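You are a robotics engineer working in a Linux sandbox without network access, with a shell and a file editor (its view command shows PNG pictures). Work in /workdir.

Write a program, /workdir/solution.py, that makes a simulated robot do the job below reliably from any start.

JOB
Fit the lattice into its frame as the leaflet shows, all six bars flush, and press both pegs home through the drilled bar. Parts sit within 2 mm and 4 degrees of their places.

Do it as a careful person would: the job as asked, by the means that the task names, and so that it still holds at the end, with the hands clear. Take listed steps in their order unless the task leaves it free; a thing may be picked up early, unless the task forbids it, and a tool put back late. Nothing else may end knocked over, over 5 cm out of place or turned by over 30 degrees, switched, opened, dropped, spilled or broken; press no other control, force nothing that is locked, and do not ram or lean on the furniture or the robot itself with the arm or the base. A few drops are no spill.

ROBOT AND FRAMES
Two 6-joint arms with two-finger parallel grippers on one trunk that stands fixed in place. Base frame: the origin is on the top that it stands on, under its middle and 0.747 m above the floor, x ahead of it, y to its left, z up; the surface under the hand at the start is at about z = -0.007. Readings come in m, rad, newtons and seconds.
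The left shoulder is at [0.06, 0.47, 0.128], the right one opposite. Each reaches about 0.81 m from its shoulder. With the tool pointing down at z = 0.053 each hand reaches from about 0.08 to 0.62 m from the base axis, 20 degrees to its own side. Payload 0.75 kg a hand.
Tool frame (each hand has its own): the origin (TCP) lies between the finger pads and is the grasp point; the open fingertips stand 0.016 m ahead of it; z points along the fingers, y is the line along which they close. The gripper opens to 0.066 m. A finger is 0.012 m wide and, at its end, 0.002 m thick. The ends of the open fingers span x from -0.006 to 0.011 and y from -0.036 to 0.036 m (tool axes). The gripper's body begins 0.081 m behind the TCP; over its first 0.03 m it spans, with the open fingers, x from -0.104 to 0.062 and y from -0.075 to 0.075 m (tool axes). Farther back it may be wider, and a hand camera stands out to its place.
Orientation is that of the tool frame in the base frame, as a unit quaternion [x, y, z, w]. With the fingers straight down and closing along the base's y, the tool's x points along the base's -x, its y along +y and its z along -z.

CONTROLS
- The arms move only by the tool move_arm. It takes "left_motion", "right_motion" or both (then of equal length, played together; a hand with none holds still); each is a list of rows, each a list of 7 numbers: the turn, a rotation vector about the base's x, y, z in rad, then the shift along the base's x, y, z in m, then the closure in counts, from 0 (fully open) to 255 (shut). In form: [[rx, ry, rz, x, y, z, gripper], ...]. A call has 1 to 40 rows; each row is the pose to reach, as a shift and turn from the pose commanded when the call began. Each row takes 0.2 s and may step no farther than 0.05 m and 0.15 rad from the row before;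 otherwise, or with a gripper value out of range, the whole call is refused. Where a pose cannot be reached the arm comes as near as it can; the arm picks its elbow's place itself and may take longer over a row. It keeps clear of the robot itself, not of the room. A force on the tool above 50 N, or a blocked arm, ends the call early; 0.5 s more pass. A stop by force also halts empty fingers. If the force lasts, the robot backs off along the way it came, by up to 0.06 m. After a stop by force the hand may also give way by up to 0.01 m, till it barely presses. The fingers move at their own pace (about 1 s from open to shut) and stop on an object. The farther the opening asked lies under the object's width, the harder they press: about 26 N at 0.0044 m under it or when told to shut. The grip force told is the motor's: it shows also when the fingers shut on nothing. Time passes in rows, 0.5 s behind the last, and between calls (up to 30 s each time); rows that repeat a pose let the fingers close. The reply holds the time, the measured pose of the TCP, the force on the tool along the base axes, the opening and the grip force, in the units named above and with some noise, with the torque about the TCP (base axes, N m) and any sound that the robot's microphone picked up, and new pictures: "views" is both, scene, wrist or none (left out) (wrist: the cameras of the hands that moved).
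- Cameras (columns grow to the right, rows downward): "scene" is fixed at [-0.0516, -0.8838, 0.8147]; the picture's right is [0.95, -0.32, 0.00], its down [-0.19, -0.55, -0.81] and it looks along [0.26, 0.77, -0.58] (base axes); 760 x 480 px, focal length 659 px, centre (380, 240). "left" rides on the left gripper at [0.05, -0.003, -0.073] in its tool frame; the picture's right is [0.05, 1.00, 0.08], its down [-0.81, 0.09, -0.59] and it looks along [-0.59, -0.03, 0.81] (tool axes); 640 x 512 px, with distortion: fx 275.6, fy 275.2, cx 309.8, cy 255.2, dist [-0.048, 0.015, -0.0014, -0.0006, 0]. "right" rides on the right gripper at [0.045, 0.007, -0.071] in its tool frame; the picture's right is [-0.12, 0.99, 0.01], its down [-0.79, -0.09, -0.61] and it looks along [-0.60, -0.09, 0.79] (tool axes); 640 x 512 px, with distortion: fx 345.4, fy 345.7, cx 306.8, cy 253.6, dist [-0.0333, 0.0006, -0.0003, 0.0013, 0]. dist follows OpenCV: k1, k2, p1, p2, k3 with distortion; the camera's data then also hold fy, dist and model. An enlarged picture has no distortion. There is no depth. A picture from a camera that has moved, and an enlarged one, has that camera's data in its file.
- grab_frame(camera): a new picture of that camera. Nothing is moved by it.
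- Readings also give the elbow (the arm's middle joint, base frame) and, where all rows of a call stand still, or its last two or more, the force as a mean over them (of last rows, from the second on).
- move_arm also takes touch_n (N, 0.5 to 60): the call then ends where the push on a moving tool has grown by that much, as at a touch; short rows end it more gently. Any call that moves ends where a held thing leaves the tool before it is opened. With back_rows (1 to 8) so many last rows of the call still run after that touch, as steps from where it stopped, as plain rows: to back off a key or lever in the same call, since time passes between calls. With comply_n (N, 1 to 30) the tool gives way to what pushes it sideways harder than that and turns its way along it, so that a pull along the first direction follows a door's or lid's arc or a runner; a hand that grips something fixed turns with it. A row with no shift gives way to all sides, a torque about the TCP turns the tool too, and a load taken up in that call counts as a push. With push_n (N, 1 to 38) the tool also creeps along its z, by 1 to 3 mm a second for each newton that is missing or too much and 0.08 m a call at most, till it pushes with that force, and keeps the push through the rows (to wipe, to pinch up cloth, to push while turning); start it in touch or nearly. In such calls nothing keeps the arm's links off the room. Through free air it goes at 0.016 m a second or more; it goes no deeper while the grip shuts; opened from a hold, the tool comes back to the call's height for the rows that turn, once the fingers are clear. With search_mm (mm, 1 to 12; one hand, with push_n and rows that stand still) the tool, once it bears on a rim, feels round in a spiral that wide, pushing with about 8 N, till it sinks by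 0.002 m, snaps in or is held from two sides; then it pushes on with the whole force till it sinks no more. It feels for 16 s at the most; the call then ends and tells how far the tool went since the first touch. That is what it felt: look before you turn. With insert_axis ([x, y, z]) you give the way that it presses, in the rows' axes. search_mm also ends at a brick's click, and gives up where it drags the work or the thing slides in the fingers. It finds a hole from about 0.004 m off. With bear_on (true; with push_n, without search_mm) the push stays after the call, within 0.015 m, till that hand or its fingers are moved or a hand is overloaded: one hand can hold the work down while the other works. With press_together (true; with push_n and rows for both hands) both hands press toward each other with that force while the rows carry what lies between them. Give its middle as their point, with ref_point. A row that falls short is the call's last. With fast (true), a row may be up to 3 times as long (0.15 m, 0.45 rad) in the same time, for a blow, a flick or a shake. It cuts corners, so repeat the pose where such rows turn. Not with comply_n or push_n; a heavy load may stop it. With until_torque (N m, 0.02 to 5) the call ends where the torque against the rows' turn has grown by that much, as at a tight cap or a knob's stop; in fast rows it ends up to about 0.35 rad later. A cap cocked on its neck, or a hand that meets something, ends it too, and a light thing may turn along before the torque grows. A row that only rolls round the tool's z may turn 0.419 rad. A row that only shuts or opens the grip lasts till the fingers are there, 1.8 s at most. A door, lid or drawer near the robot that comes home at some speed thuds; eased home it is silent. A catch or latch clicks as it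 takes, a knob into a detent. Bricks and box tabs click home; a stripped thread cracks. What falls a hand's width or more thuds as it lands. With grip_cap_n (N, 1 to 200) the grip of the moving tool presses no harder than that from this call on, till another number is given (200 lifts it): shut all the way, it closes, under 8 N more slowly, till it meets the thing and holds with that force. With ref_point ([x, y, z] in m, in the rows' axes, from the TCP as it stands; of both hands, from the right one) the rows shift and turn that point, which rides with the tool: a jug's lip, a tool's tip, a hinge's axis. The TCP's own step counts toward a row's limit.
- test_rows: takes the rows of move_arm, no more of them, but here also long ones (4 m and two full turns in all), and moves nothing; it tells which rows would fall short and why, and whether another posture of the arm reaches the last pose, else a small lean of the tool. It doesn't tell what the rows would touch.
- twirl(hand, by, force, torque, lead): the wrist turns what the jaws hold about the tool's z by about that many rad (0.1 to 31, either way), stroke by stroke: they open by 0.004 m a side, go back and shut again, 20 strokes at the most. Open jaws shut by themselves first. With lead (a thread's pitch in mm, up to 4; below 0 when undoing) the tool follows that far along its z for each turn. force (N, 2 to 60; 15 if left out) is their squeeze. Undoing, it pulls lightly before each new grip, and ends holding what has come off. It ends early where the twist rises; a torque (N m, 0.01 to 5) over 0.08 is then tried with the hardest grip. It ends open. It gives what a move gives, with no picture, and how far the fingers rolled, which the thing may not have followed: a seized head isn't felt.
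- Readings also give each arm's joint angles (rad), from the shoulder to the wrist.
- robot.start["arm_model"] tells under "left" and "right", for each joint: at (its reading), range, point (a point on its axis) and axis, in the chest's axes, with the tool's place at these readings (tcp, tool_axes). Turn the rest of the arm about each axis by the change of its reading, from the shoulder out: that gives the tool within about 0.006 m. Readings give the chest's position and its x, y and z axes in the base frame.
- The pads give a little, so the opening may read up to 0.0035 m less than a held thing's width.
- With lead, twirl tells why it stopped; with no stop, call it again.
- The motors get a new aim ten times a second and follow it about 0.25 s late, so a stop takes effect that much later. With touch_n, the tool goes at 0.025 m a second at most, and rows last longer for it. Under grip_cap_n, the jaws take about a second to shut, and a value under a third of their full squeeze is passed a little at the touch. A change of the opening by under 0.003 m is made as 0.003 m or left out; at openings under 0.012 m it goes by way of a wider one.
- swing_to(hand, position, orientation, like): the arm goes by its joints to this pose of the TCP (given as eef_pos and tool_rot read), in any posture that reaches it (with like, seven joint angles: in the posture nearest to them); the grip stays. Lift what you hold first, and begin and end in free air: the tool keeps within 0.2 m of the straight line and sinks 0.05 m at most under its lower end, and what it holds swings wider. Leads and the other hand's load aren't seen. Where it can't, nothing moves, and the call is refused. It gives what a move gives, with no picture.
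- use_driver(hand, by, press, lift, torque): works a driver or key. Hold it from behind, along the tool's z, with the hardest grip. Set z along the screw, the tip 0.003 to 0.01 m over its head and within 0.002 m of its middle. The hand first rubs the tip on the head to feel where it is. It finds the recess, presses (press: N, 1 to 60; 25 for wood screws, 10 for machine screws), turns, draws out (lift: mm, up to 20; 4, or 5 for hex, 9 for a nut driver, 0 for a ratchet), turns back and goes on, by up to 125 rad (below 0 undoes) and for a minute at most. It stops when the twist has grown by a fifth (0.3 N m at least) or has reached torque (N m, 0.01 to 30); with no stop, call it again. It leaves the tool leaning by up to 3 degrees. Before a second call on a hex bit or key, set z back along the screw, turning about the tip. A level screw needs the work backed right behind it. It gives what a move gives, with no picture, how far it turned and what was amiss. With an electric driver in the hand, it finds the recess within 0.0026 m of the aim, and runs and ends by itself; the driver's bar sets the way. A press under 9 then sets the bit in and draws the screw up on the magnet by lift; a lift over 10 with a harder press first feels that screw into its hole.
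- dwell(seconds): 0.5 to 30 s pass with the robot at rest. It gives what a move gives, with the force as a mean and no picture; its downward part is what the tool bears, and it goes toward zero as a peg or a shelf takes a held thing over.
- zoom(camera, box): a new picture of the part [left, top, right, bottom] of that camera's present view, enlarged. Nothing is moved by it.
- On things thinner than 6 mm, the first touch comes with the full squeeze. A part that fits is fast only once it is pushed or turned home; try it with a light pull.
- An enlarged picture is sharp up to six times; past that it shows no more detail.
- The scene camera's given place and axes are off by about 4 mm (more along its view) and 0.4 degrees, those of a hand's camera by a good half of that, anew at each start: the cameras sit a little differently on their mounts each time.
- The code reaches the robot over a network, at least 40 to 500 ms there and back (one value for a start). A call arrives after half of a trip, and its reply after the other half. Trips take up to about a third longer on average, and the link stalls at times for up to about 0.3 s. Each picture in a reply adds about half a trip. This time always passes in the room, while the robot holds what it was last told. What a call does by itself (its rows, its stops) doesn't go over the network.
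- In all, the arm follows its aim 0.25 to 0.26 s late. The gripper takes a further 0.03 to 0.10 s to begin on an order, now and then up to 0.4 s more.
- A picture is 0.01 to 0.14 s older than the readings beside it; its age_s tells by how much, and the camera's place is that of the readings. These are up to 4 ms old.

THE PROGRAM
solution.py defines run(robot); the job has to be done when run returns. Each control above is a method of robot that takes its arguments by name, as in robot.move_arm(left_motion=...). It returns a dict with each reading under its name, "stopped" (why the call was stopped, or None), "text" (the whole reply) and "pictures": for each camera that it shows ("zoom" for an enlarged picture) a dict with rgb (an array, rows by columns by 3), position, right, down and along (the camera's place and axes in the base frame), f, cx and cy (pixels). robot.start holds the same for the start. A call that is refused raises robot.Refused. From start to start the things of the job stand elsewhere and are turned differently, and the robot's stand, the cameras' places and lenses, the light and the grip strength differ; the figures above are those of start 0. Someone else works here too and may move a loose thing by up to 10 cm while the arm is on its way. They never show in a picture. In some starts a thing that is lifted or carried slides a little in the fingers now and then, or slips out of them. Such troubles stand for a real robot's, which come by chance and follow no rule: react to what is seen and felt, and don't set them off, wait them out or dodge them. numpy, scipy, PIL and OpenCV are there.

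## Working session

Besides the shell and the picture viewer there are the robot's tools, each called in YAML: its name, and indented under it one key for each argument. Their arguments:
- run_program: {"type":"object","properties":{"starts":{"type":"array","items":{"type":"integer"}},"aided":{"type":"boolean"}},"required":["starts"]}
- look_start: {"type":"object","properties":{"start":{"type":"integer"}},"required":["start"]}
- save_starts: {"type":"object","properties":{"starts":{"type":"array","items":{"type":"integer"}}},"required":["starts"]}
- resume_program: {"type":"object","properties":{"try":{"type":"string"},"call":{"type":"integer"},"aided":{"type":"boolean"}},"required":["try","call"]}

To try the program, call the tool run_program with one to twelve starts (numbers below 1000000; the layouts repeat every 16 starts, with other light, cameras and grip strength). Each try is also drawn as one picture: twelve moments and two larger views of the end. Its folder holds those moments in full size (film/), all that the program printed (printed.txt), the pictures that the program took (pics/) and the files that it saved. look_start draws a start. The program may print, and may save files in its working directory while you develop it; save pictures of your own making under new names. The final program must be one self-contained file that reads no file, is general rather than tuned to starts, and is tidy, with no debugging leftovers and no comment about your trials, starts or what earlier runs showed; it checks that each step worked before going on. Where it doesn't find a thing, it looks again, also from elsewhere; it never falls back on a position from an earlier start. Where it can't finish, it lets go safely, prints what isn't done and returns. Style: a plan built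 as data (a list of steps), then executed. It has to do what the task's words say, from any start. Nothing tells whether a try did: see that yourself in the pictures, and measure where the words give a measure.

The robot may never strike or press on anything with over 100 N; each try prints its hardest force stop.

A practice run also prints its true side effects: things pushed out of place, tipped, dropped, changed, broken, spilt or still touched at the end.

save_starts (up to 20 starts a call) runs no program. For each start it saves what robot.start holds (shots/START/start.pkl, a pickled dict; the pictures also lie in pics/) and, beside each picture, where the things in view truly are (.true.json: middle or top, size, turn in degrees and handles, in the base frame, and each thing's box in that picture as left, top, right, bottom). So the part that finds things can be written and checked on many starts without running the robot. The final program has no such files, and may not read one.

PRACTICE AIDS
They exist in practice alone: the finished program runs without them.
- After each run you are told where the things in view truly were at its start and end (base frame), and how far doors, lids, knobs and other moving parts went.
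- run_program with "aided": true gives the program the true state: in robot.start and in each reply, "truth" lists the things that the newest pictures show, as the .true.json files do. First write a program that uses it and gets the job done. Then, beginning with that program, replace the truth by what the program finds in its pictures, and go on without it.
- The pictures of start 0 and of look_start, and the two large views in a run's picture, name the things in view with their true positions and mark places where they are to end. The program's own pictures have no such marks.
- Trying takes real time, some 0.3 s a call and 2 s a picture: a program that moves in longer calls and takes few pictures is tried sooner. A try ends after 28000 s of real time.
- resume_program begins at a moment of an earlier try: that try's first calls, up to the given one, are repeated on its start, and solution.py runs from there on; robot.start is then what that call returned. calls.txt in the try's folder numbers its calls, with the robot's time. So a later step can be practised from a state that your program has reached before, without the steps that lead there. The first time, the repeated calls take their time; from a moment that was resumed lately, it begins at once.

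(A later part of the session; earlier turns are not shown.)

```bash
cd /workdir && ls && wc -l src/*.py && cat dev/build.sh && cat src/a_geo.py src/b_vis.py
```

```text
__pycache__
dev
pics
runs
shots
solution.py
src
start0
v
   99 src/a_geo.py
  299 src/b_vis.py
  225 src/c_arm.py
  273 src/d_bench.py
  584 src/e_job.py
 1480 total
cd /workdir; cat src/[a-z]_*.py $1 dev/log.py dev/wrap.py > solution.py; python3 -m py_compile solution.py
"""Fits a six-bar lattice into its frame and pegs it.

The hand cameras map the table and calibrate both arms against the frame. Every part is then
measured from close by, picked, measured again in the hand, seated and checked in a picture.
"""
import contextlib
import itertools
from collections import namedtuple

import cv2
import numpy as np
from scipy.spatial.transform import Rotation

# Proportions of the kit, as fractions of the frame's side. The side itself is measured.
WIDTH, HEIGHT, RAIL, SPACING, NOTCH, LAP = 0.0634, 0.0975, 0.0761, 0.229, 0.0652, 0.0768
UPPER_CUT, LOWER_CUT = 0.0483, 0.0499
HOLE_AT, HOLE_RADIUS, PEG_RADIUS, PEG_LENGTH = 0.462, 0.0168, 0.016, 0.144
BLOCK, PEG_AT, PEG_FOOT = (0.339, 0.153, 0.085), 0.085, 0.0425

BARS = ('pale', 'brown', 'drilled')
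TOPPLED = 'toppled '  # put before the kind of a bar that lies on its side
NAMES = {state + kind: f'{state}{kind} bar' for state in ('', TOPPLED) for kind in BARS}
NAMES.update(peg='peg', block='peg block', frame='frame')


class Trouble(Exception):
    """A step did not work out."""


# ---------------------------------------------------------------- poses (4 x 4 matrices)

def turn(vector):
    return cv2.Rodrigues(np.asarray(vector, float))[0]


def turn_of(R):
    return Rotation.from_matrix(R).as_rotvec()


def pose(R, p=(0, 0, 0)):
    T = np.eye(4)
    T[:3, :3], T[:3, 3] = R, p
    return T


def flat(x, y, z, yaw=0.0):
    return pose(turn([0, 0, yaw]), [x, y, z])


def inv(T):
    return pose(T[:3, :3].T, -T[:3, :3].T @ T[:3, 3])


def apply(T, points):
    return np.asarray(points) @ T[:3, :3].T + T[:3, 3]


def shifted(T, shift):
    return pose(T[:3, :3], T[:3, 3] + shift)


def raised(T, dz):
    return shifted(T, [0, 0, dz])


def nudged(T, step):
    """T after a shift step[:3] and a turn step[3:] about its own origin, both in base axes."""
    return pose(turn(step[3:]) @ T[:3, :3], T[:3, 3] + step[:3])


def about(point, vector):
    """The motion that turns about a point."""
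    return pose(turn(vector), point - turn(vector) @ point)


def gap(A, B):
    """The step that nudges B to A."""
    return np.r_[A[:3, 3] - B[:3, 3], turn_of(A[:3, :3] @ B[:3, :3].T)]


def yaw_of(T):
    return np.arctan2(-T[0, 1], T[1, 1])


def wrap(angle, period=2 * np.pi):
    return (angle + period / 2) % period - period / 2


def norm(v):
    return np.linalg.norm(v, axis=-1)


def unit(v):
    return v / (norm(v)[..., None] + 1e-12)


def hand_turn(yaw, lean=0.0):
    """A hand that points down, its camera looking along yaw, its fingers swung that way by lean."""
    return turn([0, 0, yaw]) @ turn([0, -lean, 0]) @ np.diag([-1.0, 1.0, -1.0])


# ---------------------------------------------------------------- seeing

LIGHT = np.array([0.3, 0.35, 0.35])
RED = np.array([1.0, -0.4, -0.6])
WARM = LIGHT + 2 * RED


class View:
    """A picture with its camera model."""

    def __init__(self, picture):
        self.rgb = np.asarray(picture['rgb'])[..., :3].astype(np.float32)
        axes = np.column_stack([picture['right'], picture['down'], picture['along']])
        self.pose = pose(Rotation.from_matrix(axes).as_matrix(), picture['position'])
        self.focal = np.array([picture['f'], picture.get('fy', picture['f'])])
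        self.centre = np.array([picture['cx'], picture['cy']]) - 0.5
        self.dist = np.asarray(picture.get('dist', np.zeros(5)), float)
        self.size = np.array(self.rgb.shape[1::-1])
        self.arm = self.joints = None
        soft = cv2.GaussianBlur(self.rgb, (0, 0), 1.0)
        top = soft.max(2)
        black = (top < 0.36 * np.percentile(top, 75)) & (top - soft.min(2) < 8 + 0.25 * top)
        black = cv2.morphologyEx(black.astype(np.uint8), cv2.MORPH_OPEN, np.ones((7, 7)))
        self.robot_mask = black.astype(np.float32)

    def mask(self, corners, covered):
        """Notes whether the robot covers what lies within these corners."""
        outline = np.linspace(corners, np.roll(corners, -1, 0), 8, axis=1).reshape(-1, 3)
        cv2.fillPoly(self.robot_mask, [self.project(outline).astype(np.int32)], int(covered))

    def project(self, points):
        local = apply(inv(self.pose), points)
        depth = np.maximum(local[..., 2], 1e-3)
        x, y = local[..., 0] / depth, local[..., 1] / depth
        k1, k2, p1, p2, k3 = self.dist
        r = np.minimum(x * x + y * y, 3.0)
        near = r < 3.0
        u = x * k + near * (2 * p1 * x * y + p2 * (r + 2 * x * x))
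        v = y * k + near * (2 * p2 * x * y + p1 * (r + 2 * y * y))
        return np.stack([u, v], -1) * self.focal + self.centre

    def sample(self, uv, image=None):
        image = self.rgb if image is None else image
        where = uv.reshape(len(uv), -1, 2).astype(np.float32)
        values = cv2.remap(image, where, None, cv2.INTER_LINEAR, borderMode=cv2.BORDER_REPLICATE)
        return values.reshape(uv.shape[:-1] + image.shape[2:])

    def shows(self, uv):
        """Which pixels lie in the picture and are not covered by the robot."""
        return ((uv > 2) & (uv < self.size - 3)).all(-1) & (self.sample(uv, self.robot_mask) < 0.3)


class Timber:
    """A box with box-shaped cuts and round holes. Its top stands out from its surroundings by the tint."""

    def __init__(self, size, cuts, holes, tint):
        self.half, self.tint = np.array(size) / 2, tint
        cuts = np.clip(np.reshape(cuts, (-1, 2, 3)), -self.half, self.half)
        ticks = [np.unique(np.r_[-h, h, cuts[..., a].ravel()].round(9)) for a, h in enumerate(self.half)]
        middles = np.stack(np.meshgrid(*[(t[1:] + t[:-1]) / 2 for t in ticks], indexing='ij'), -1)
        solid = np.ones(middles.shape[:3], bool)
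        for low, high in cuts:
            solid &= ~((middles > low) & (middles < high)).all(-1)
        self.boxes = np.array([[[ticks[a][cell[a] + e] for a in range(3)] for e in (0, 1)]
                               for cell in np.argwhere(solid)])
        self.tops = self.boxes[self.boxes[:, 1, 2] > self.half[2] - 1e-6]
        rows, axis = [], np.eye(3)
        for a, b, c in ((0, 1, 2), (1, 2, 0), (2, 0, 1)):
            cells = np.pad(solid, 1).transpose(a, b, c)
            for i, j, k in np.ndindex(len(ticks[a]) - 1, len(ticks[b]), len(ticks[c])):
                around = cells[i + 1, j:j + 2, k:k + 2]
                if around.sum() != 1:
                    continue
                out_b, out_c = 1 - 2 * np.argwhere(around)[0]
                low, high = ticks[a][i:i + 2]
                count = max(14 if a == 1 and abs(ticks[0][k]) == ticks[0][-1] else 1, round((high - low) / 0.003))
                for s in low + (np.arange(count) + 0.5) * (high - low) / count:
                    point = s * axis[a] + ticks[b][j] * axis[b] + ticks[c][k] * axis[c]
                    rows.append([point, axis[a], out_b * axis[b], out_c * axis[c]])
        for (x, radius), angle in itertools.product(holes, np.arange(14) * np.pi / 7):
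            outward, along, up = turn([0, 0, angle])
            rows.append([radius * outward + [x, 0, self.half[2]], along, up, -outward])
        self.rim = np.array(rows).transpose(1, 0, 2)

    def hides(self, T, view, points):
        """Which of the points this piece covers in the view."""
        points = apply(inv(T), points)
        ray = apply(inv(T), view.pose[:3, 3]) - points
        scale = norm(ray)[:, None] / np.where(np.abs(ray) < 1e-9, 1e-9, ray)
        enter, leave = 0.0003, norm(ray)[:, None]
        for a in range(3):
            t0, t1 = [(self.boxes[None, :, e, a] - points[:, a, None]) * scale[:, a, None] for e in (0, 1)]
            enter, leave = np.maximum(enter, np.minimum(t0, t1)), np.minimum(leave, np.maximum(t0, t1))
        return (leave > enter).any(1)

    def edges(self, T, view):
        """Edge points that face the camera, each with its direction, its inner side and its tint."""
        points, along, one, two = self.rim @ T[:3, :3].T
        points = points + T[:3, 3]
        ray = unit(view.pose[:3, 3] - points)
        a, b = (ray * one).sum(1), (ray * two).sum(1)
        swap = (b + 2 * (two[:, 2] > 0.7) * (b > 0) > a + 2 * (one[:, 2] > 0.7) * (a > 0))[:, None]
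        face, inward = np.where(swap, two, one), -np.where(swap, one, two)
        top = face[:, 2] > 0.7
        keep = (np.maximum(a, b) > 0.12) & (inward[:, 2] < 0.7) & ~self.hides(T, view, points)
        return points[keep], along[keep], inward[keep], np.outer(top[keep], self.tint)


class Dowel:
    """A dark cylinder along its z axis."""

    def __init__(self, radius, length):
        self.half = np.array([radius, radius, length / 2])

    def edges(self, T, view):
        radius, _, half = self.half
        eye = apply(inv(T), view.pose[:3, 3])
        rows = [[[0, s * radius, z], [0, 0, 1], [0, -s, 0]]
                for s in (-1, 1) for z in np.linspace(-0.85, 0.85, 14) * half]
        for end, a in itertools.product((-1, 1), np.linspace(-1, 1, 7)):
            x, y = np.cos(a) * np.sign(half - end * eye[2]), np.sin(a)
            rows.append([[radius * x, radius * y, end * (half - 0.0004)], [-y, x, 0], [0, 0, -end]])
        facing = T @ flat(0, 0, 0, np.arctan2(eye[1], eye[0]))
        points, along, inward = np.array(rows).transpose(1, 0, 2) @ facing[:3, :3].T
        return points + T[:3, 3], along, inward, np.tile(-LIGHT, (len(points), 1))


def make_shape(kind, side):
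    """The model of one kind of part, for a frame of this side."""
    top, half = HEIGHT / 2, NOTCH / 2
    lines = (-SPACING, 0, SPACING)
    from_above = [[(x - half, -1, top - UPPER_CUT), (x + half, 1, 1)] for x in lines]
    from_below = [[(x - half, -1, -1), (x + half, 1, LOWER_CUT - top)] for x in lines]
    laps = [[(x - LAP, -1, -1), (x + LAP, 1, LOWER_CUT - top)] for x in (-0.5, 0.5)]
    if kind == 'peg':
        return Dowel(PEG_RADIUS * side, PEG_LENGTH * side)
    if kind == 'frame':
        window = [[(RAIL - 0.5, RAIL - 0.5, -1), (0.5 - RAIL, 0.5 - RAIL, 1)]]
        size, cuts = (1, 1, HEIGHT), window + from_above + np.array(from_above)[..., [1, 0, 2]].tolist()
    elif kind == 'block':
        size, cuts = BLOCK, []
    else:
        size, cuts = (1, WIDTH, HEIGHT), laps + (from_above if 'pale' in kind else from_below)
    if kind.startswith(TOPPLED):
        size, cuts = [np.array(x)[..., [0, 2, 1]] for x in (size, cuts)]
    holes = [(x, HOLE_RADIUS) for x in (-HOLE_AT, HOLE_AT) if kind == 'drilled']
    tint = LIGHT if kind == 'frame' or 'pale' in kind else WARM
    return Timber(*[np.array(x) * side for x in (size, cuts, holes)], tint)


Fit = namedtuple('Fit', 'pose support count cov')


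def edge_hits(view, uv, tangent, normal, tint, reach):
    """The three strongest colour steps across each edge point: offsets in pixels, and strengths."""
    step = 0.5 if reach < 8 else 1.0
    s = np.arange(-np.ceil(reach) - 2, np.ceil(reach) + 2.01, step)
    line = uv[:, None] + s[:, None] * normal[:, None]
    profile = view.sample(line[:, :, None] + np.linspace(-1, 1, 5)[:, None] * tangent[:, None, None]).mean(2)
    x = np.arange(-2, 2.01, step)
    kernel = x * np.exp(-x * x)
    slope = cv2.filter2D(profile, -1, kernel[None] / (kernel @ x), borderType=cv2.BORDER_REPLICATE)
    size = np.sqrt((slope * slope).mean(2) + 2 * slope.var(2))
    fitting = ((slope / (profile + 12) * tint[:, None]).sum(2) >= 0) & view.shows(line + 2 * normal[:, None])
    a, b, c = size[:, :-2], size[:, 1:-1], size[:, 2:]
    peaks = np.where((b > a) & (b >= c) & (b > 2.5) & (np.abs(s[1:-1]) <= reach) & fitting[:, 1:-1], b, 0)
    offsets = s[1:-1] + step * 0.5 * (a - c) / np.minimum(a - 2 * b + c, -1e-6)
    best = np.argsort(-peaks, 1)[:, :3]
    strength = np.take_along_axis(peaks, best, 1)
    strength *= strength > 0.25 * strength[:, :1]
    return np.where(strength > 0, np.take_along_axis(offsets, best, 1), 0), strength


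def edge_evidence(shape, T, view, others, reach, tinted):
    """For each edge point in view: its motion with the pose, nearby hits, and its search range."""
    points, along, inward, tint = shape.edges(T, view)
    uv = view.project(points)
    keep = ((uv > 2) & (uv < view.size - 3)).all(1)
    for other, place in others:
        keep &= ~other.hides(place, view, points + 0.0004 * (unit(view.pose[:3, 3] - points) - inward) - [0, 0, 0.0008])
    if keep.sum() < 3:
        return None
    points, along, inward, tint, uv = [x[keep] for x in (points, along, inward, tint, uv)]
    tangent = view.project(points + 0.0009 * along) - uv
    normal = unit(tangent[:, ::-1] * [1, -1])
    normal *= np.sign(((view.project(points + 0.001 * inward) - uv) * normal).sum(1) + 1e-9)[:, None]
    motion = np.stack([((view.project(points + 1e-5 * e) - uv) * normal).sum(1) / 1e-5 for e in np.eye(3)], 1)
    ranges = np.maximum(reach * norm(motion), 1.8)
    offsets, strength = edge_hits(view, uv, tangent, normal, tint * tinted, np.percentile(ranges, 80))
    motion = np.c_[motion, np.cross(points - T[:3, 3], motion)]
    return motion, offsets, strength / (strength + 6), ranges, view.shows(uv + 2 * normal)


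def fit(shape, T, views, spread, others=(), reach=0.004, tinted=True):
    """Lays the shape's edges onto the pictures' edges.

    spread is how far the pose may be off, in the shape's own axes; others are the (shape, pose)
    pairs that may cover it. The support is the share of its visible edge points that were found.
    """
    first, axes = T, np.kron(np.eye(2), T[:3, :3])
    prior = axes @ np.diag(np.asarray(spread, float) ** -2) @ axes.T
    for width in [w for w in (0.008, 0.008, 0.006, 0.004, 0.003, 0.002, 0.001, 0.001) if w <= reach]:
        evidence = [e for e in (edge_evidence(shape, T, view, others, width, tinted) for view in views) if e]
        if not evidence:
            return Fit(T, 0.0, 0, np.linalg.inv(prior))
        motion, offsets, trust, ranges, shown = [np.concatenate(x) for x in zip(*evidence)]
        step, pull, index = np.zeros(6), prior @ gap(first, T), np.arange(len(motion))
        for share in (0.6, 0.5, 0.4, 0.3, 0.3, 0.3):
            sigma = share * ranges
            likely = trust * np.exp(-0.5 * ((offsets - (motion @ step)[:, None]) / sigma[:, None]) ** 2)
            weight = likely.max(1) / (2 * sigma) ** 2
            information = motion.T @ (motion * weight[:, None]) + prior
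            step = np.linalg.solve(information, motion.T @ (weight * offsets[index, likely.argmax(1)]) + pull)
        T = nudged(T, step)
    found = likely.max(1) > 0.1
    return Fit(T, found.sum() / max((shown | found).sum(), 8), found.sum(), np.linalg.inv(information))


def merit(found):
    return found.support * min(1, found.count / 30)


def fit_along(shape, T, views, spread, others=()):
    """The best of several fits along the shape's length, where its long edges give no hold."""
    T = fit(shape, T, views, spread, others, reach=0.006).pose
    return max((fit(shape, T @ flat(x, 0, 0), views, spread, others, reach=0.003)
                for x in 0.005 * np.array([0, -1, 1, -2, 2, -3, 3, -4, 4, -5, 5])), key=merit)


def darkness(views, point, radius, cover=None):
    """How much darker a spot on a level face is than the wood round it: near 1 for a hole."""
    ring = np.array([[np.cos(a), np.sin(a), 0] for a in np.arange(8) * np.pi / 4]) * radius
    values = []
    for view in views:
        uv = view.project(point + np.array([0.4 * ring, 1.6 * ring]))
        steep = unit(view.pose[:3, 3] - point)[2] > 0.75
        if steep and view.shows(uv[1]).all() and not (cover and cover[0].hides(cover[1], view, point[None])[0]):
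            inner, outer = np.median(view.sample(uv)[..., 0], axis=1)
            values.append(1 - inner / max(inner, outer, 1))
    return np.mean(values) if values else 0.0


def redness(shape, T, views):
    """How red the top of a piece of timber is."""
    points = shape.tops.mean(1) * [1, 1, 0] + [0, 0, shape.half[2]]
    pixels = [(view, view.project(apply(T, points))) for view in views]
    colours = np.concatenate([view.sample(uv)[view.shows(uv)] for view, uv in pixels])
    return np.median(np.log(colours + 12) @ RED) if len(colours) else 0.0


class Chart:
    """Pictures laid onto a level plane, as if seen from straight above."""
    CELL = 0.002

    def __init__(self, views, z, low, high):
        self.z, self.low, self.layers = z, low, []
        x, y = [np.arange(a, b, self.CELL) for a, b in zip(low, high)]
        grid = np.stack(np.broadcast_arrays(x[None], y[:, None], z), -1)
        for view in views:
            uv = view.project(grid)
            shown = cv2.erode(view.shows(uv).astype(np.uint8), np.ones((5, 5)))
            weight = shown * unit(view.pose[:3, 3] - grid)[..., 2] ** 8
            self.layers.append((cv2.GaussianBlur(np.log(view.sample(uv) + 12), (0, 0), 0.9), weight))

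    def inflow(self, tint):
        """Summed over a patch, this tells how steadily the tint grows across the patch's outline."""
        total = 0
        for colour, weight in self.layers:
            dy, dx = np.gradient(colour @ tint)
            size = np.hypot(dx, dy) + 0.04
            total = total - weight * (np.gradient(dx / size, axis=1) + np.gradient(dy / size, axis=0))
        return (total / (0.02 + sum(weight for _, weight in self.layers))).astype(np.float32)

    def matches(self, shape, count, span=180):
        """The (score, pose) pairs where the outline of the shape's top fits best."""
        r = int(norm(shape.half[:2]) / self.CELL) + 2
        stencil = np.zeros((8 * r + 1, 8 * r + 1), np.float32)
        for (x0, y0, _), (x1, y1, _) in np.round(shape.tops / self.CELL * 4 + 4 * r + 0.5).astype(int):
            stencil[y0:y1, x0:x1] = 1
        outline = sum(np.abs(np.diff(stencil, axis=a)).sum() for a in (0, 1)) / 4
        stencil, inflow = cv2.blur(stencil, (5, 5)) / outline, self.inflow(shape.tint)
        best, yaws = np.full_like(inflow, -1), np.zeros_like(inflow)
        for degrees in range(-span // 2, span // 2, 2):
            warp = cv2.getRotationMatrix2D((4 * r, 4 * r), -degrees, 0.25) - [0, 0, 3 * r]
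            kernel = cv2.warpAffine(stencil, warp, (2 * r + 1, 2 * r + 1))
            score = cv2.filter2D(inflow, -1, kernel, borderType=cv2.BORDER_CONSTANT)
            yaws[score > best] = np.radians(degrees)
            best = np.maximum(best, score)
        rows, columns = np.indices(best.shape) * self.CELL
        places, found = columns + self.low[0] + 1j * (rows + self.low[1]), []
        for _ in range(count):
            j = np.unravel_index(best.argmax(), best.shape)
            found.append((best[j], flat(places[j].real, places[j].imag, self.z - shape.half[2], yaws[j])))
            away = (places - places[j]) * np.exp(-1j * yaws[j])
            best[(np.abs(away.real) < shape.half[0]) & (np.abs(away.imag) < 1.5 * shape.half[1])] = -1
        return found
```

```bash
cd /workdir && cat src/c_arm.py src/d_bench.py
```

```text
# ---------------------------------------------------------------- the arms

JOINTS = [0, 1, 3, 4, 5, 6]
SAG = np.array([0, 0.014, 0.02, 0, -0.004, 0])  # where the soft joints rest, against their command
DRAG = np.array([0.004, 0.003, 0.008, 0.0015, 0.002, 0.003])  # how far friction holds them back
DRAG_BY_REACH = np.array([0, 0.03, 0, 0, 0, 0])
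STIFFNESS = np.array([170, 170, 160, 80, 80, 80])  # N m per rad
FULL_OPENING, HAND_LENGTH, SHUT_FINGERTIP = 0.066, 0.2, 0.0185
FINGER = np.array([(0.004, y, z) for y, z in (
    (0.002, 0.018), (0.006, 0.018), (0.036, -0.017), (0.062, -0.02), (0.062, -0.062), (0.004, -0.062))])
BETWEEN_FINGERS = np.array([(0.004, -1, -0.062), (0.004, 1, -0.062), (0.004, 1, 0.06), (0.004, -1, 0.06)])
EASY_REACH, FULL_REACH = 0.52, 0.597  # from the shoulder to the wrist


class Arm:
    """One arm: its calibrated kinematics, and moves that allow for its sag and friction."""

    def __init__(self, robot, name):
        self.robot, self.name, self.sign = robot, name, 1 if name == 'left' else -1
        start = robot.start
        model, chest = start['arm_model'][name], np.array(start['chest position'])
        self.rest, self.range, points, axes = [np.array(model[key], float)[JOINTS]
                                               for key in ('at', 'range', 'point', 'axis')]
        self.points, self.axes = points + chest, unit(axes)
        self.shoulder = self.points[1]
        self.tip = pose(Rotation.from_matrix(np.transpose(model['tool_axes'])).as_matrix(), model['tcp'] + chest)
        self.bias, self.mount, self.sag = np.zeros(6), np.zeros(6), SAG.copy()
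        self.lens = inv(self.read_pose(start)) @ View(start['pictures'][name]).pose
        self.jaws, self.heard_snap = FULL_OPENING, False
        self.note(start)
        self.command = self.forward(self.joints - SAG)[0]

    def read_pose(self, reply):
        return pose(Rotation.from_quat(reply[self.name + '_tool_rot']).as_matrix(), reply[self.name + '_eef_pos'])

    def note(self, reply):
        """Takes in the readings of a reply, and its picture if it has one."""
        picture = reply.get('pictures', {}).get(self.name)
        self.view = View(picture) if picture else None
        read = self.view.pose @ inv(self.lens) if picture else self.read_pose(reply)
        self.joints = self.inverse(read, np.array(reply[self.name + '_joint angles'])[JOINTS])
        self.opening, self.force = reply[self.name + '_opening'], np.array(reply[self.name + '_ft_force'])
        self.heard_snap |= 'snap' in str(reply.get('heard'))
        if picture:
            half = self.opening / 2
            self.view.mask(apply(read, BETWEEN_FINGERS * [1, half + 0.002, 1]), False)
            for side in (-1, 1):
                self.view.mask(apply(read, (FINGER + [0, half, 0]) * [1, side, 1]), True)
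            self.view.arm, self.view.joints, self.view.pose = self, self.joints, self.camera(self.joints)[0]

    @property
    def tool(self):
        return self.forward(self.joints + self.bias)[0]

    def forward(self, joints):
        """The tool's pose at these joint angles, and how it moves with each."""
        R, t, axes, points = np.eye(3), np.zeros(3), [], []
        for axis, point, angle in zip(self.axes, self.points, joints - self.rest):
            axes.append(R @ axis)
            points.append(R @ point + t)
            R = R @ turn(axis * angle)
            t = points[-1] - R @ point
        T = pose(R, t) @ self.tip
        return T, np.hstack([np.cross(axes, T[:3, 3] - points), axes]).T

    def camera(self, joints):
        """The camera's true pose at these readings, and how it moves with bias and mount."""
        T, motion = self.forward(joints + self.bias)
        C = T @ nudged(self.lens, self.mount)
        motion[:3] += np.cross(motion[3:].T, C[:3, 3] - T[:3, 3]).T
        return C, np.hstack([motion, np.kron(np.eye(2), T[:3, :3])])

    def wrist(self, T):
        """From the shoulder to the wrist."""
        return T[:3, 3] - HAND_LENGTH * T[:3, 2] - self.shoulder

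    def bearings(self, T):
        """The way the arm points, and how far the hand is twisted against that."""
        x, y, _ = self.wrist(T)
        return np.arctan2(y, x), wrap(yaw_of(T) - np.arctan2(y, x))

    def inverse(self, T, joints=None):
        wrist = self.wrist(T)
        T = shifted(T, unit(wrist) * min(0, FULL_REACH + 0.006 - norm(wrist)))
        if joints is None:
            bearing, twist = self.bearings(T)
            bend = np.arccos(min(norm(wrist) / (FULL_REACH + 0.009), 0.98))
            slope, dip = np.arccos(unit(wrist)[2]), np.arctan2(T[:2, 2] @ unit(wrist[:2]), -T[2, 2])
            joints = np.array([-self.sign * bearing, slope - bend - 0.2, 2 * bend + 0.2, 0,
                               max(np.pi - dip - slope - bend, 0.4), self.sign * twist])
        for _ in range(25):
            reached, motion = self.forward(joints)
            step = np.linalg.solve(motion.T @ motion + 1e-6 * np.eye(6), motion.T @ gap(T, reached))
            joints = joints + step * 0.3 / max(np.abs(step).max(), 0.3)
            joints[2] = max(joints[2], 0.25)
            if np.abs(step).max() < 1e-3:
                break
        return joints

    def strain(self, T):
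        """How awkward a pose is for this arm; infinite where it is out of reach."""
        reach = norm(self.wrist(T))
        if reach > FULL_REACH or norm(self.wrist(T)[:2]) < 0.105:
            return np.inf
        joints = self.inverse(T)
        if joints[4] < 0.3 or (joints < self.range[:, 0] + 0.12).any() or (joints > self.range[:, 1] - 0.12).any():
            return np.inf
        return (max(0, reach - EASY_REACH) / 0.06) ** 3 + (joints[5] / 3) ** 2 + 4 * max(0, 0.8 - joints[4]) ** 2

    def line(self, A, B, step):
        """Poses on the straight way from A to B, the hand twisting the way that the wrist allows."""
        a, b = sum(self.bearings(A)), sum(self.bearings(B))
        lean = turn([0, 0, -a]) @ A[:3, :3]
        tilt = turn_of(turn([0, 0, -b]) @ B[:3, :3] @ lean.T)
        shift = B[:3, 3] - A[:3, 3]
        count = int(max(norm(shift), np.hypot(b - a, norm(tilt)) / 3.5) / step) + 1
        return [pose(turn([0, 0, a + (b - a) * s]) @ turn(tilt * s) @ lean, A[:3, 3] + shift * s)
                for s in np.arange(1, count + 1) / count]

    def play(self, commands, **options):
        """Sends commanded poses as rows, split so as to keep within the limits of a row and a call."""
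        commands = list(commands)
        closure = float(np.clip(255 * (1 - self.jaws / FULL_OPENING), 0, 255))
        while commands:
            rows, last = [], self.command
            while commands and len(rows) < 40 and norm(gap(last, self.command)[3:]) < 2.8:
                step = gap(commands[0], last)
                parts = np.ceil(max(norm(step[:3]) / 0.048, norm(step[3:]) / 0.13))
                last = nudged(last, step / parts) if parts > 1 else commands.pop(0)
                rows.append(np.roll(gap(last, self.command), 3).tolist() + [closure])
            reply = self.robot.move_arm(**{self.name + '_motion': rows}, **({} if commands else options))
            self.command = last
            self.note(reply)
            if reply['stopped']:
                self.sag, self.command = SAG.copy(), self.forward(self.joints - SAG)[0]
                raise Trouble(f"the {self.name} arm stopped: {reply['stopped']}")

    def go(self, *goals, step=0.03, touching=False, push=0, look=False):
        """Moves through true tool poses, then presses down with up to push newtons.

        In free air it learns the joints' sag from where they end.
        """
        joints = self.joints + self.bias
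        drag = DRAG + DRAG_BY_REACH * max(0, norm((goals[-1][:3, 3] - self.shoulder)[:2]) - 0.24)
        lead = np.clip((self.inverse(self.command, self.joints) - self.joints + self.sag) / drag, -1, 1)
        gain = 1 if norm(gap(goals[-1], self.tool)[:3]) > 0.012 else 0.6
        travel, commands = np.zeros(6), []
        for A, B in zip((self.tool,) + goals, goals):
            for T in self.line(A, B, step):
                change = self.inverse(T, joints) - joints
                joints = joints + change
                lead, travel = np.clip(lead + change / 0.001, -1, 1), np.clip(travel + change / 0.005, -1, 1)
                aim = joints - self.bias - self.sag + drag * lead
                commands.append(self.forward(aim)[0])
        give = -self.forward(joints)[1][2] / STIFFNESS
        commands += [self.forward(aim + give * force)[0] for force in np.arange(push, 0, -1.5)[::-1]]
        self.play(commands + commands[-1:] * (2 * look), **({'views': 'wrist'} if look else {}))
        if not (touching or push or self.force[2] > 14):
            lag = self.joints - aim
            sag = np.where(np.abs(travel) > 0.99, lag + drag * travel, np.clip(self.sag, lag - drag, lag + drag))
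            self.sag = self.sag + gain * (sag - self.sag)
            if np.abs(self.sag - SAG).max() > 0.15:
                self.sag, self.command = SAG.copy(), self.forward(self.joints - SAG)[0]
        return self.view

    def bear_down(self, force):
        """Presses down by this many newtons more."""
        aim, give = self.inverse(self.command, self.joints), -self.forward(self.joints)[1][2] / STIFFNESS
        self.play([self.forward(aim + give * force * share)[0] for share in (0.25, 0.5, 0.75, 1)])

    def press(self, force, done):
        """Bears down harder and harder, up to this force, till done() is true."""
        for _ in range(force // 3 + 2):
            if done() or self.force[2] > force:
                break
            self.bear_down(3)
            say('bear', round(self.tool[2, 3] * 1e3, 1), self.force)

    def steer(self, goal, point):
        """The goal, tilted about a point so that the fine wrist joints make the sideways correction."""
        error = (self.wrist(self.tool) - self.wrist(goal)) * [1, 1, 0]
        lever = self.wrist(goal) + self.shoulder - point
        tilt = np.clip(np.cross([0, 0, 1], error) / lever[2], -0.025, 0.025)
        return about(point, tilt) @ goal

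    def grip(self, opening):
        self.jaws = opening
        self.play([self.command] * 2)

    def holds(self):
        """Whether something keeps the fingers from shutting."""
        self.play([self.command] * 4)
        return self.jaws == 0 and self.opening > 0.003


def calibrate(arms, sightings, frame, side):
    """Finds the joints' and cameras' offsets, with the frame's pose and side, from sightings of it.

    A sighting holds a view, the frame's pose in that camera for a side of 1, and its covariance.
    """
    spread = np.r_[np.tile([0.03] * 6 + [0.003] * 3 + [0.004] * 3, 2), np.ones(5)]
    wobble = np.diag([0.0005 ** 2] * 3 + [0.002 ** 2] * 3)
    for _ in range(5):
        offsets = np.concatenate([np.r_[arm.bias, arm.mount] for arm in arms] + [np.zeros(5)])
        information, pull = np.diag(spread ** -2), -offsets / spread ** 2
        for view, seen, cov in sightings:
            camera, camera_motion = view.arm.camera(view.joints)
            T = camera @ pose(seen[:3, :3], seen[:3, 3] * side)
            ray, lever, motion = T[:3, 3] - camera[:3, 3], np.eye(6), np.zeros((6, 29))
            lever[:3, 3:] = np.cross(np.eye(3), ray).T
            first = 12 * arms.index(view.arm)
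            motion[:, first:first + 12] = lever @ camera_motion
            motion[[0, 1, 2, 5], [24, 25, 26, 27]] = -1
            motion[:3, 28] = ray
            error, weight = gap(T, frame), np.linalg.inv(cov + lever @ wobble @ lever.T)
            weight /= 1 + error @ weight @ error / 20
            information += motion.T @ weight @ motion
            pull -= motion.T @ weight @ error
        step = np.linalg.solve(information, pull)
        for arm, part in zip(arms, step[:24].reshape(2, 2, 6)):
            arm.bias, arm.mount = arm.bias + part[0], arm.mount + part[1]
        frame, side = nudged(frame, np.r_[step[24:27], 0, 0, step[27]]), side * (1 + step[28])
    return frame, side


# ---------------------------------------------------------------- what is where

# How far a pose may be off: along, across and up in m, then roll, pitch and yaw in rad.
ON_TABLE = (0.005, 0.004, 0.003, 0.005, 0.005, 0.03)
PROPPED = (0.005, 0.004, 0.006, 0.01, 0.06, 0.03)
ANYHOW = (0.02, 0.02, 0.02, 0.06, 0.06, 0.06)
LINES = {'pale': (-1, 0, 1), 'brown': (-1, 1), 'drilled': (0,), 'peg': (-1, 1)}
Part = namedtuple('Part', 'kind pose')
Place = namedtuple('Place', 'kind line')


class Assembly:
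    """Shapes that move as one: (shape, pose within the whole) pairs."""

    def __init__(self, members):
        self.members = members

    def edges(self, T, view):
        return [np.concatenate(x) for x in zip(*[shape.edges(T @ at, view) for shape, at in self.members])]

    def hides(self, T, view, points):
        return np.any([shape.hides(T @ at, view, points) for shape, at in self.members], axis=0)


def spot_frame(view):
    """The frame in a picture from an uncalibrated camera: its fit, and the side that it seems to have."""
    chart = Chart([view], 0.017, (-0.02, -0.38), (0.58, 0.42))
    shapes = [make_shape('frame', side) for side in np.arange(0.19, 0.285, 0.01)]
    found = sorted(((*chart.matches(shape, 1, span=90)[0], shape) for shape in shapes), key=lambda match: -match[0])
    return max(((fit(shape, T, [view], ANYHOW, reach=0.008), 2 * shape.half[0]) for _, T, shape in found[:3]),
               key=lambda pair: pair[0].support)


class Bench:
    """The frame (its x axis through the two holes), the places filled so far, and the loose parts."""

    def __init__(self, frame, side, views):
        self.side, self.height = side, HEIGHT * side
        self.shapes = {kind: make_shape(kind, side) for kind in NAMES}
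        self.filled, self.loose, self.block, self.vacated, self.examined = [], [], [], [], []
        floors = [[x * side, 0, (HEIGHT / 2 - UPPER_CUT) * side] for x in (-HOLE_AT, HOLE_AT)]
        ways = [frame, frame @ flat(0, 0, 0, np.pi / 2)]
        holes = [sum(darkness(views, p, PEG_RADIUS * side, (self.shapes['frame'], T)) for p in apply(T, floors))
                 for T in ways]
        say('holes', np.round(holes, 2))
        if abs(holes[0] - holes[1]) < 0.2:
            raise Trouble("the frame's holes are not seen")
        self.frame, self.origin = ways[np.argmax(holes)], frame[:3, 3]
        self.frame_redness = {arm: redness(self.shapes['frame'], frame, [view for view in views if view.arm is arm])
                              for arm in {view.arm for view in views}}

    def seat(self, place):
        """Where the part of a place belongs, within the frame."""
        if place.kind == 'peg':
            return flat(place.line * HOLE_AT * self.side, 0, (PEG_LENGTH - HEIGHT) / 2 * self.side)
        return flat(0, 0, 0, np.pi / 2 * (place.kind == 'pale')) @ flat(0, place.line * SPACING * self.side, 0)

    def goal(self, place):
        return self.frame @ self.seat(place)

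    def open_places(self, kind):
        return [Place(kind, line) for line in LINES[kind] if (kind, line) not in self.filled]

    def count(self, kind):
        return sum(place.kind == kind for place in self.filled)

    def stock(self, kind):
        """The loose parts of a kind, upright or toppled."""
        parts = [part for part in self.loose if kind in part.kind]
        if not parts:
            raise Trouble(f'no loose {NAMES[kind]} is seen')
        return parts

    def take(self, T):
        """Strikes the part at T off the loose ones."""
        part = min(self.loose, key=lambda part: norm(gap(part.pose, T)[:3]))
        self.loose = [other for other in self.loose if other is not part]
        self.vacated += [T] * (part.kind != 'peg')

    def free_spots(self):
        """Where bars have lain and there is still room for one, with the fingers."""
        def room(T):
            line = np.linspace(*self.ends(T), 20)
            return min((np.abs(apply(inv(S), line)) - shape.half)[:, :2].max(1).min() for shape, S in things)

        things = [(self.shapes['frame'], self.frame)] + self.block + [(self.shapes[p.kind], p.pose) for p in self.loose]
        return [T for T in self.vacated if room(T) > 0.018]

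    def ends(self, T):
        return apply(T, np.outer((-0.5, 0.5), [self.side, 0, 0]))

    def proud(self, T):
        """How far the two ends of a bar at T stand above the frame."""
        return apply(inv(self.frame), self.ends(T))[:, 2]

    def is_propped(self, T):
        return self.proud(T).max() > 0.007

    def is_flush(self, place, view):
        found = fit(self.shapes[place.kind], self.goal(place), [view], (0.002, 0.0003, 0.005, 0.002, 0.05, 0.002),
                    [(self.panel(), self.frame)])
        say('CHECK', found, self.goal(place))
        return found.support > 0.55 and self.proud(found.pose).max() < 0.002

    def confirm(self, place, view):
        """Notes a place as filled, if the view shows its bar flush. Tells whether it does."""
        self.filled.append(place)
        with contextlib.suppress(Trouble):
            self.follow_frame(view)
            if self.is_flush(place, view):
                return True
        self.filled.pop()
        return False

    def peg_top(self, place, view):
        """The top of the peg that stands in a hole. It may stand high, and lean."""
        shape, home = self.shapes['peg'], self.goal(place)
        top, toward = shape.half * [0, 0, 1], unit((view.pose[:3, 3] - home[:3, 3]) * [1, 1, 0])
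        guesses = [raised(about(apply(home, -top), lean * toward) @ home, rise)
                   for rise in np.linspace(0, 0.016, 5) for lean in (0, -0.07, 0.07, -0.14, 0.14)]
        found = max((fit(shape, T, [view], (0.0005, 0.0005, 0.002, 0.03, 0.03, 0.001), [(self.panel(), self.frame)],
                         reach=0.002, tinted=False) for T in guesses), key=lambda f: f.support * f.count ** 0.3)
        say('peg', found, home)
        return apply(found.pose if found.support > 0.65 else raised(home, 0.01), top)

    def gapes(self, place, view):
        """Whether a peg's hole shows black and empty."""
        mouth = apply(self.frame, [place.line * HOLE_AT * self.side, 0, self.height / 2])
        say('dark', round(darkness([view], mouth, HOLE_RADIUS * self.side), 2))
        return darkness([view], mouth, HOLE_RADIUS * self.side) > 0.77

    def panel(self):
        bars = [(self.shapes[p.kind], self.seat(p)) for p in self.filled if p.kind != 'peg']
        return Assembly([(self.shapes['frame'], np.eye(4))] + bars)

    def surroundings(self, T):
        """What may cover a part that lies at T."""
        near = [p for p in self.loose if p.kind != 'peg' and 0.015 < norm(gap(p.pose, T)[:3]) < self.side]
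        return [(self.panel(), self.frame)] + self.block + [(self.shapes[p.kind], p.pose) for p in near]

    def follow_frame(self, view, held=()):
        """Measures the frame anew, as it slides a little whenever something is pressed into it."""
        panel = self.panel()
        found = fit(panel, self.frame, [view], (0.004, 0.004, 0.003, 0.004, 0.004, 0.02),
                    [(panel, self.frame), *held], reach=0.008)
        say('frame', found, self.frame)
        if merit(found) < 0.62:
            raise Trouble('the frame is not where it was')
        self.frame = found.pose

    def find_frame(self, chart, views):
        """Looks for the frame all over the table, in case it has been moved."""
        (_, T), = chart.matches(self.shapes['frame'], 1, span=90)
        T = flat(*T[:3, 3], yaw_of(self.frame) + wrap(yaw_of(T) - yaw_of(self.frame), np.pi / 2))
        found = max((fit(self.panel(), guess, self.best_views(self.shapes['frame'], guess, views), ON_TABLE,
                         [(self.panel(), guess)], reach=0.008) for guess in (self.frame, T)), key=merit)
        say('refound', found, self.frame)
        if merit(found) < 0.6:
            raise Trouble('the frame is not seen')
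        self.frame = flat(*found.pose[:3, 3], yaw_of(found.pose))

    def best_views(self, shape, T, views):
        def remoteness(view):
            return norm(view.pose[:3, 3] - T[:3, 3]) - view.shows(view.project(apply(T, shape.rim[0]))).mean()
        return sorted(views, key=remoteness)[:2]

    def runs_along(self, T, lines):
        """Whether a bar at T is the same as one at any of these poses."""
        return any((np.abs(apply(inv(S), self.ends(T)))[:, :2] < (self.side, 0.012)).all() for S in lines)

    def search(self, shape, chart, views, count, spread=ON_TABLE, span=180):
        """The likeliest places of a loose thing of this shape, as (rating, pose) pairs."""
        rails = [flat(0, 0, 0, n * np.pi / 2) @ flat(0, (1 - RAIL) / 2 * self.side, 0) for n in range(4)]
        built = [self.frame @ at for at in rails + [at for _, at in self.panel().members[1:]]]
        rough = []
        for score, T in chart.matches(shape, 20, span):
            inside = np.abs(apply(inv(self.frame), T[:3, 3])).max() < self.side / 2
            if score < 0.45 or inside and (spread is ON_TABLE or self.runs_along(T, built)):
                continue
            pair = self.best_views(shape, T, views)
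            found, used = max(((fit(shape, T, used, spread), used)
                               for used in ([pair[:1], pair[1:]] if spread is ON_TABLE else [pair])),
                              key=lambda option: merit(option[0]))
            rough.append((score + found.support / 2, score, found.pose, used))
        rough.sort(key=lambda match: -match[0])
        fine = [(score, fit_along(shape, T, used, spread)) for _, score, T, used in rough[:count]]
        return sorted(((score + found.support / 2, found.pose) for score, found in fine), key=lambda match: -match[0])

    def sort_of(self, T, views):
        """Tells the bars apart: by their colour against the frame's, and by their holes."""
        shape = self.shapes['brown']
        view = self.best_views(shape, T, views)[0]
        if redness(shape, T, [view]) < self.frame_redness[view.arm] + 0.08:
            return 'pale'
        holes = sum(max(darkness(views, apply(T, [x * self.side + shift, 0, self.height / 2]), HOLE_RADIUS * self.side)
                        for shift in np.linspace(-0.006, 0.006, 7)) for x in (-HOLE_AT, HOLE_AT))
        say('holes', round(holes, 2))
        return 'drilled' if holes > 0.45 else 'brown'

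    def chart(self, views, height):
        """The whole table, charted at this height above it."""
        return Chart(views, self.frame[2, 3] - self.height / 2 + height, (-0.1, -0.72), (0.7, 0.78))

    def take_stock(self, views):
        """Finds the frame and the loose parts in pictures of the whole table."""
        def candidates(state, lift):
            shape = self.shapes[state + kinds[0]]
            found = self.search(shape, self.chart(views, 2 * shape.half[2] + lift * self.height), views,
                                len(self.missing(kinds)) + 3, PROPPED if lift else ON_TABLE, 360 if state else 180)
            return [(rating, state, T) for rating, T in found]

        chart = self.chart(views, self.height)
        self.find_frame(chart, views)
        self.loose, self.block = [], []
        for kinds in (BARS[:1], BARS[1:]):
            if self.missing(kinds):
                self.note_bars(kinds, candidates('', 0), views, 1.1)
        for kinds in (BARS[:1], BARS[1:]):
            if self.missing(kinds):
                ways = itertools.product(('', TOPPLED), (0, 0.5, 1))
                self.note_bars(kinds, [found for way in ways for found in candidates(*way)], views, 1.02)
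        self.find_pegs(chart, views)

    def missing(self, kinds):
        """One entry for each bar of these kinds that is neither fitted nor found."""
        return [kind for kind in kinds
                for _ in range(len(self.open_places(kind)) - sum(kind in part.kind for part in self.loose))]

    def note_bars(self, kinds, candidates, views, least):
        """Notes the best rated of the candidates as the missing bars of these kinds."""
        for rating, state, T in sorted(candidates, key=lambda candidate: -candidate[0]):
            missing = self.missing(kinds)
            if not missing or rating < least - 0.15 or self.runs_along(T, [part.pose for part in self.loose]):
                continue
            say('candidate', state + kinds[0], round(rating, 2), T[:3, 3], round(yaw_of(T), 2), self.proud(T) * 1e3)
            known = [part.kind for part in self.examined if norm(gap(part.pose, T)[:3]) < 0.02]
            kind = known[-1] if known else self.sort_of(T, views)
            if kind in kinds and rating > least:
                kind = kind if kind in missing else missing[0]
                seated = [place for place in self.open_places(kind)
                          if norm(gap(self.goal(place), T)[:3]) < 0.003 and self.proud(T).max() < 0.002]
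                self.filled += seated
                self.loose += [] if seated else [Part(state + kind, T)]

    def find_pegs(self, chart, views):
        """Notes the block and its pegs. Only a slanting view tells a peg from an empty hole."""
        block, options = self.shapes['block'], []
        slots = [flat(x * self.side, 0, (PEG_FOOT + PEG_LENGTH / 2 - BLOCK[2] / 2) * self.side) for x in (-PEG_AT, PEG_AT)]
        for rating, T in self.search(block, chart, views, 3):
            support = np.zeros(2)
            for view in views:
                if 0.5 < unit(view.pose[:3, 3] - T[:3, 3])[2] < 0.92:
                    seen = fit(block, T, [view], ON_TABLE).pose
                    support = np.maximum(support, [self.fit_peg(seen @ slot, view, seen).support for slot in slots])
            options.append((rating + support.max() / 2, T, support))
            say('candidate', 'block', round(rating, 2), T[:3, 3], support)
        if options:
            _, T, support = max(options, key=lambda option: option[0])
            self.block = [(block, T)]
            self.loose += [Part('peg', T @ slot) for slot, seen in zip(slots, support) if seen > 0.65]

    def fit_peg(self, T, view, block, reach=0.001, tinted=True):
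        return fit(self.shapes['peg'], T, [view], [0.0005] * 3 + [0.01] * 3, [(self.shapes['block'], block)], reach, tinted)

    def move_block(self, T):
        """Notes a new pose of the block, with its pegs. Gives the motion."""
        (shape, old), = self.block
        motion = T @ inv(old)
        self.block = [(shape, T)]
        self.loose = [Part('peg', motion @ part.pose) if part.kind == 'peg' else part for part in self.loose]
        return motion
```

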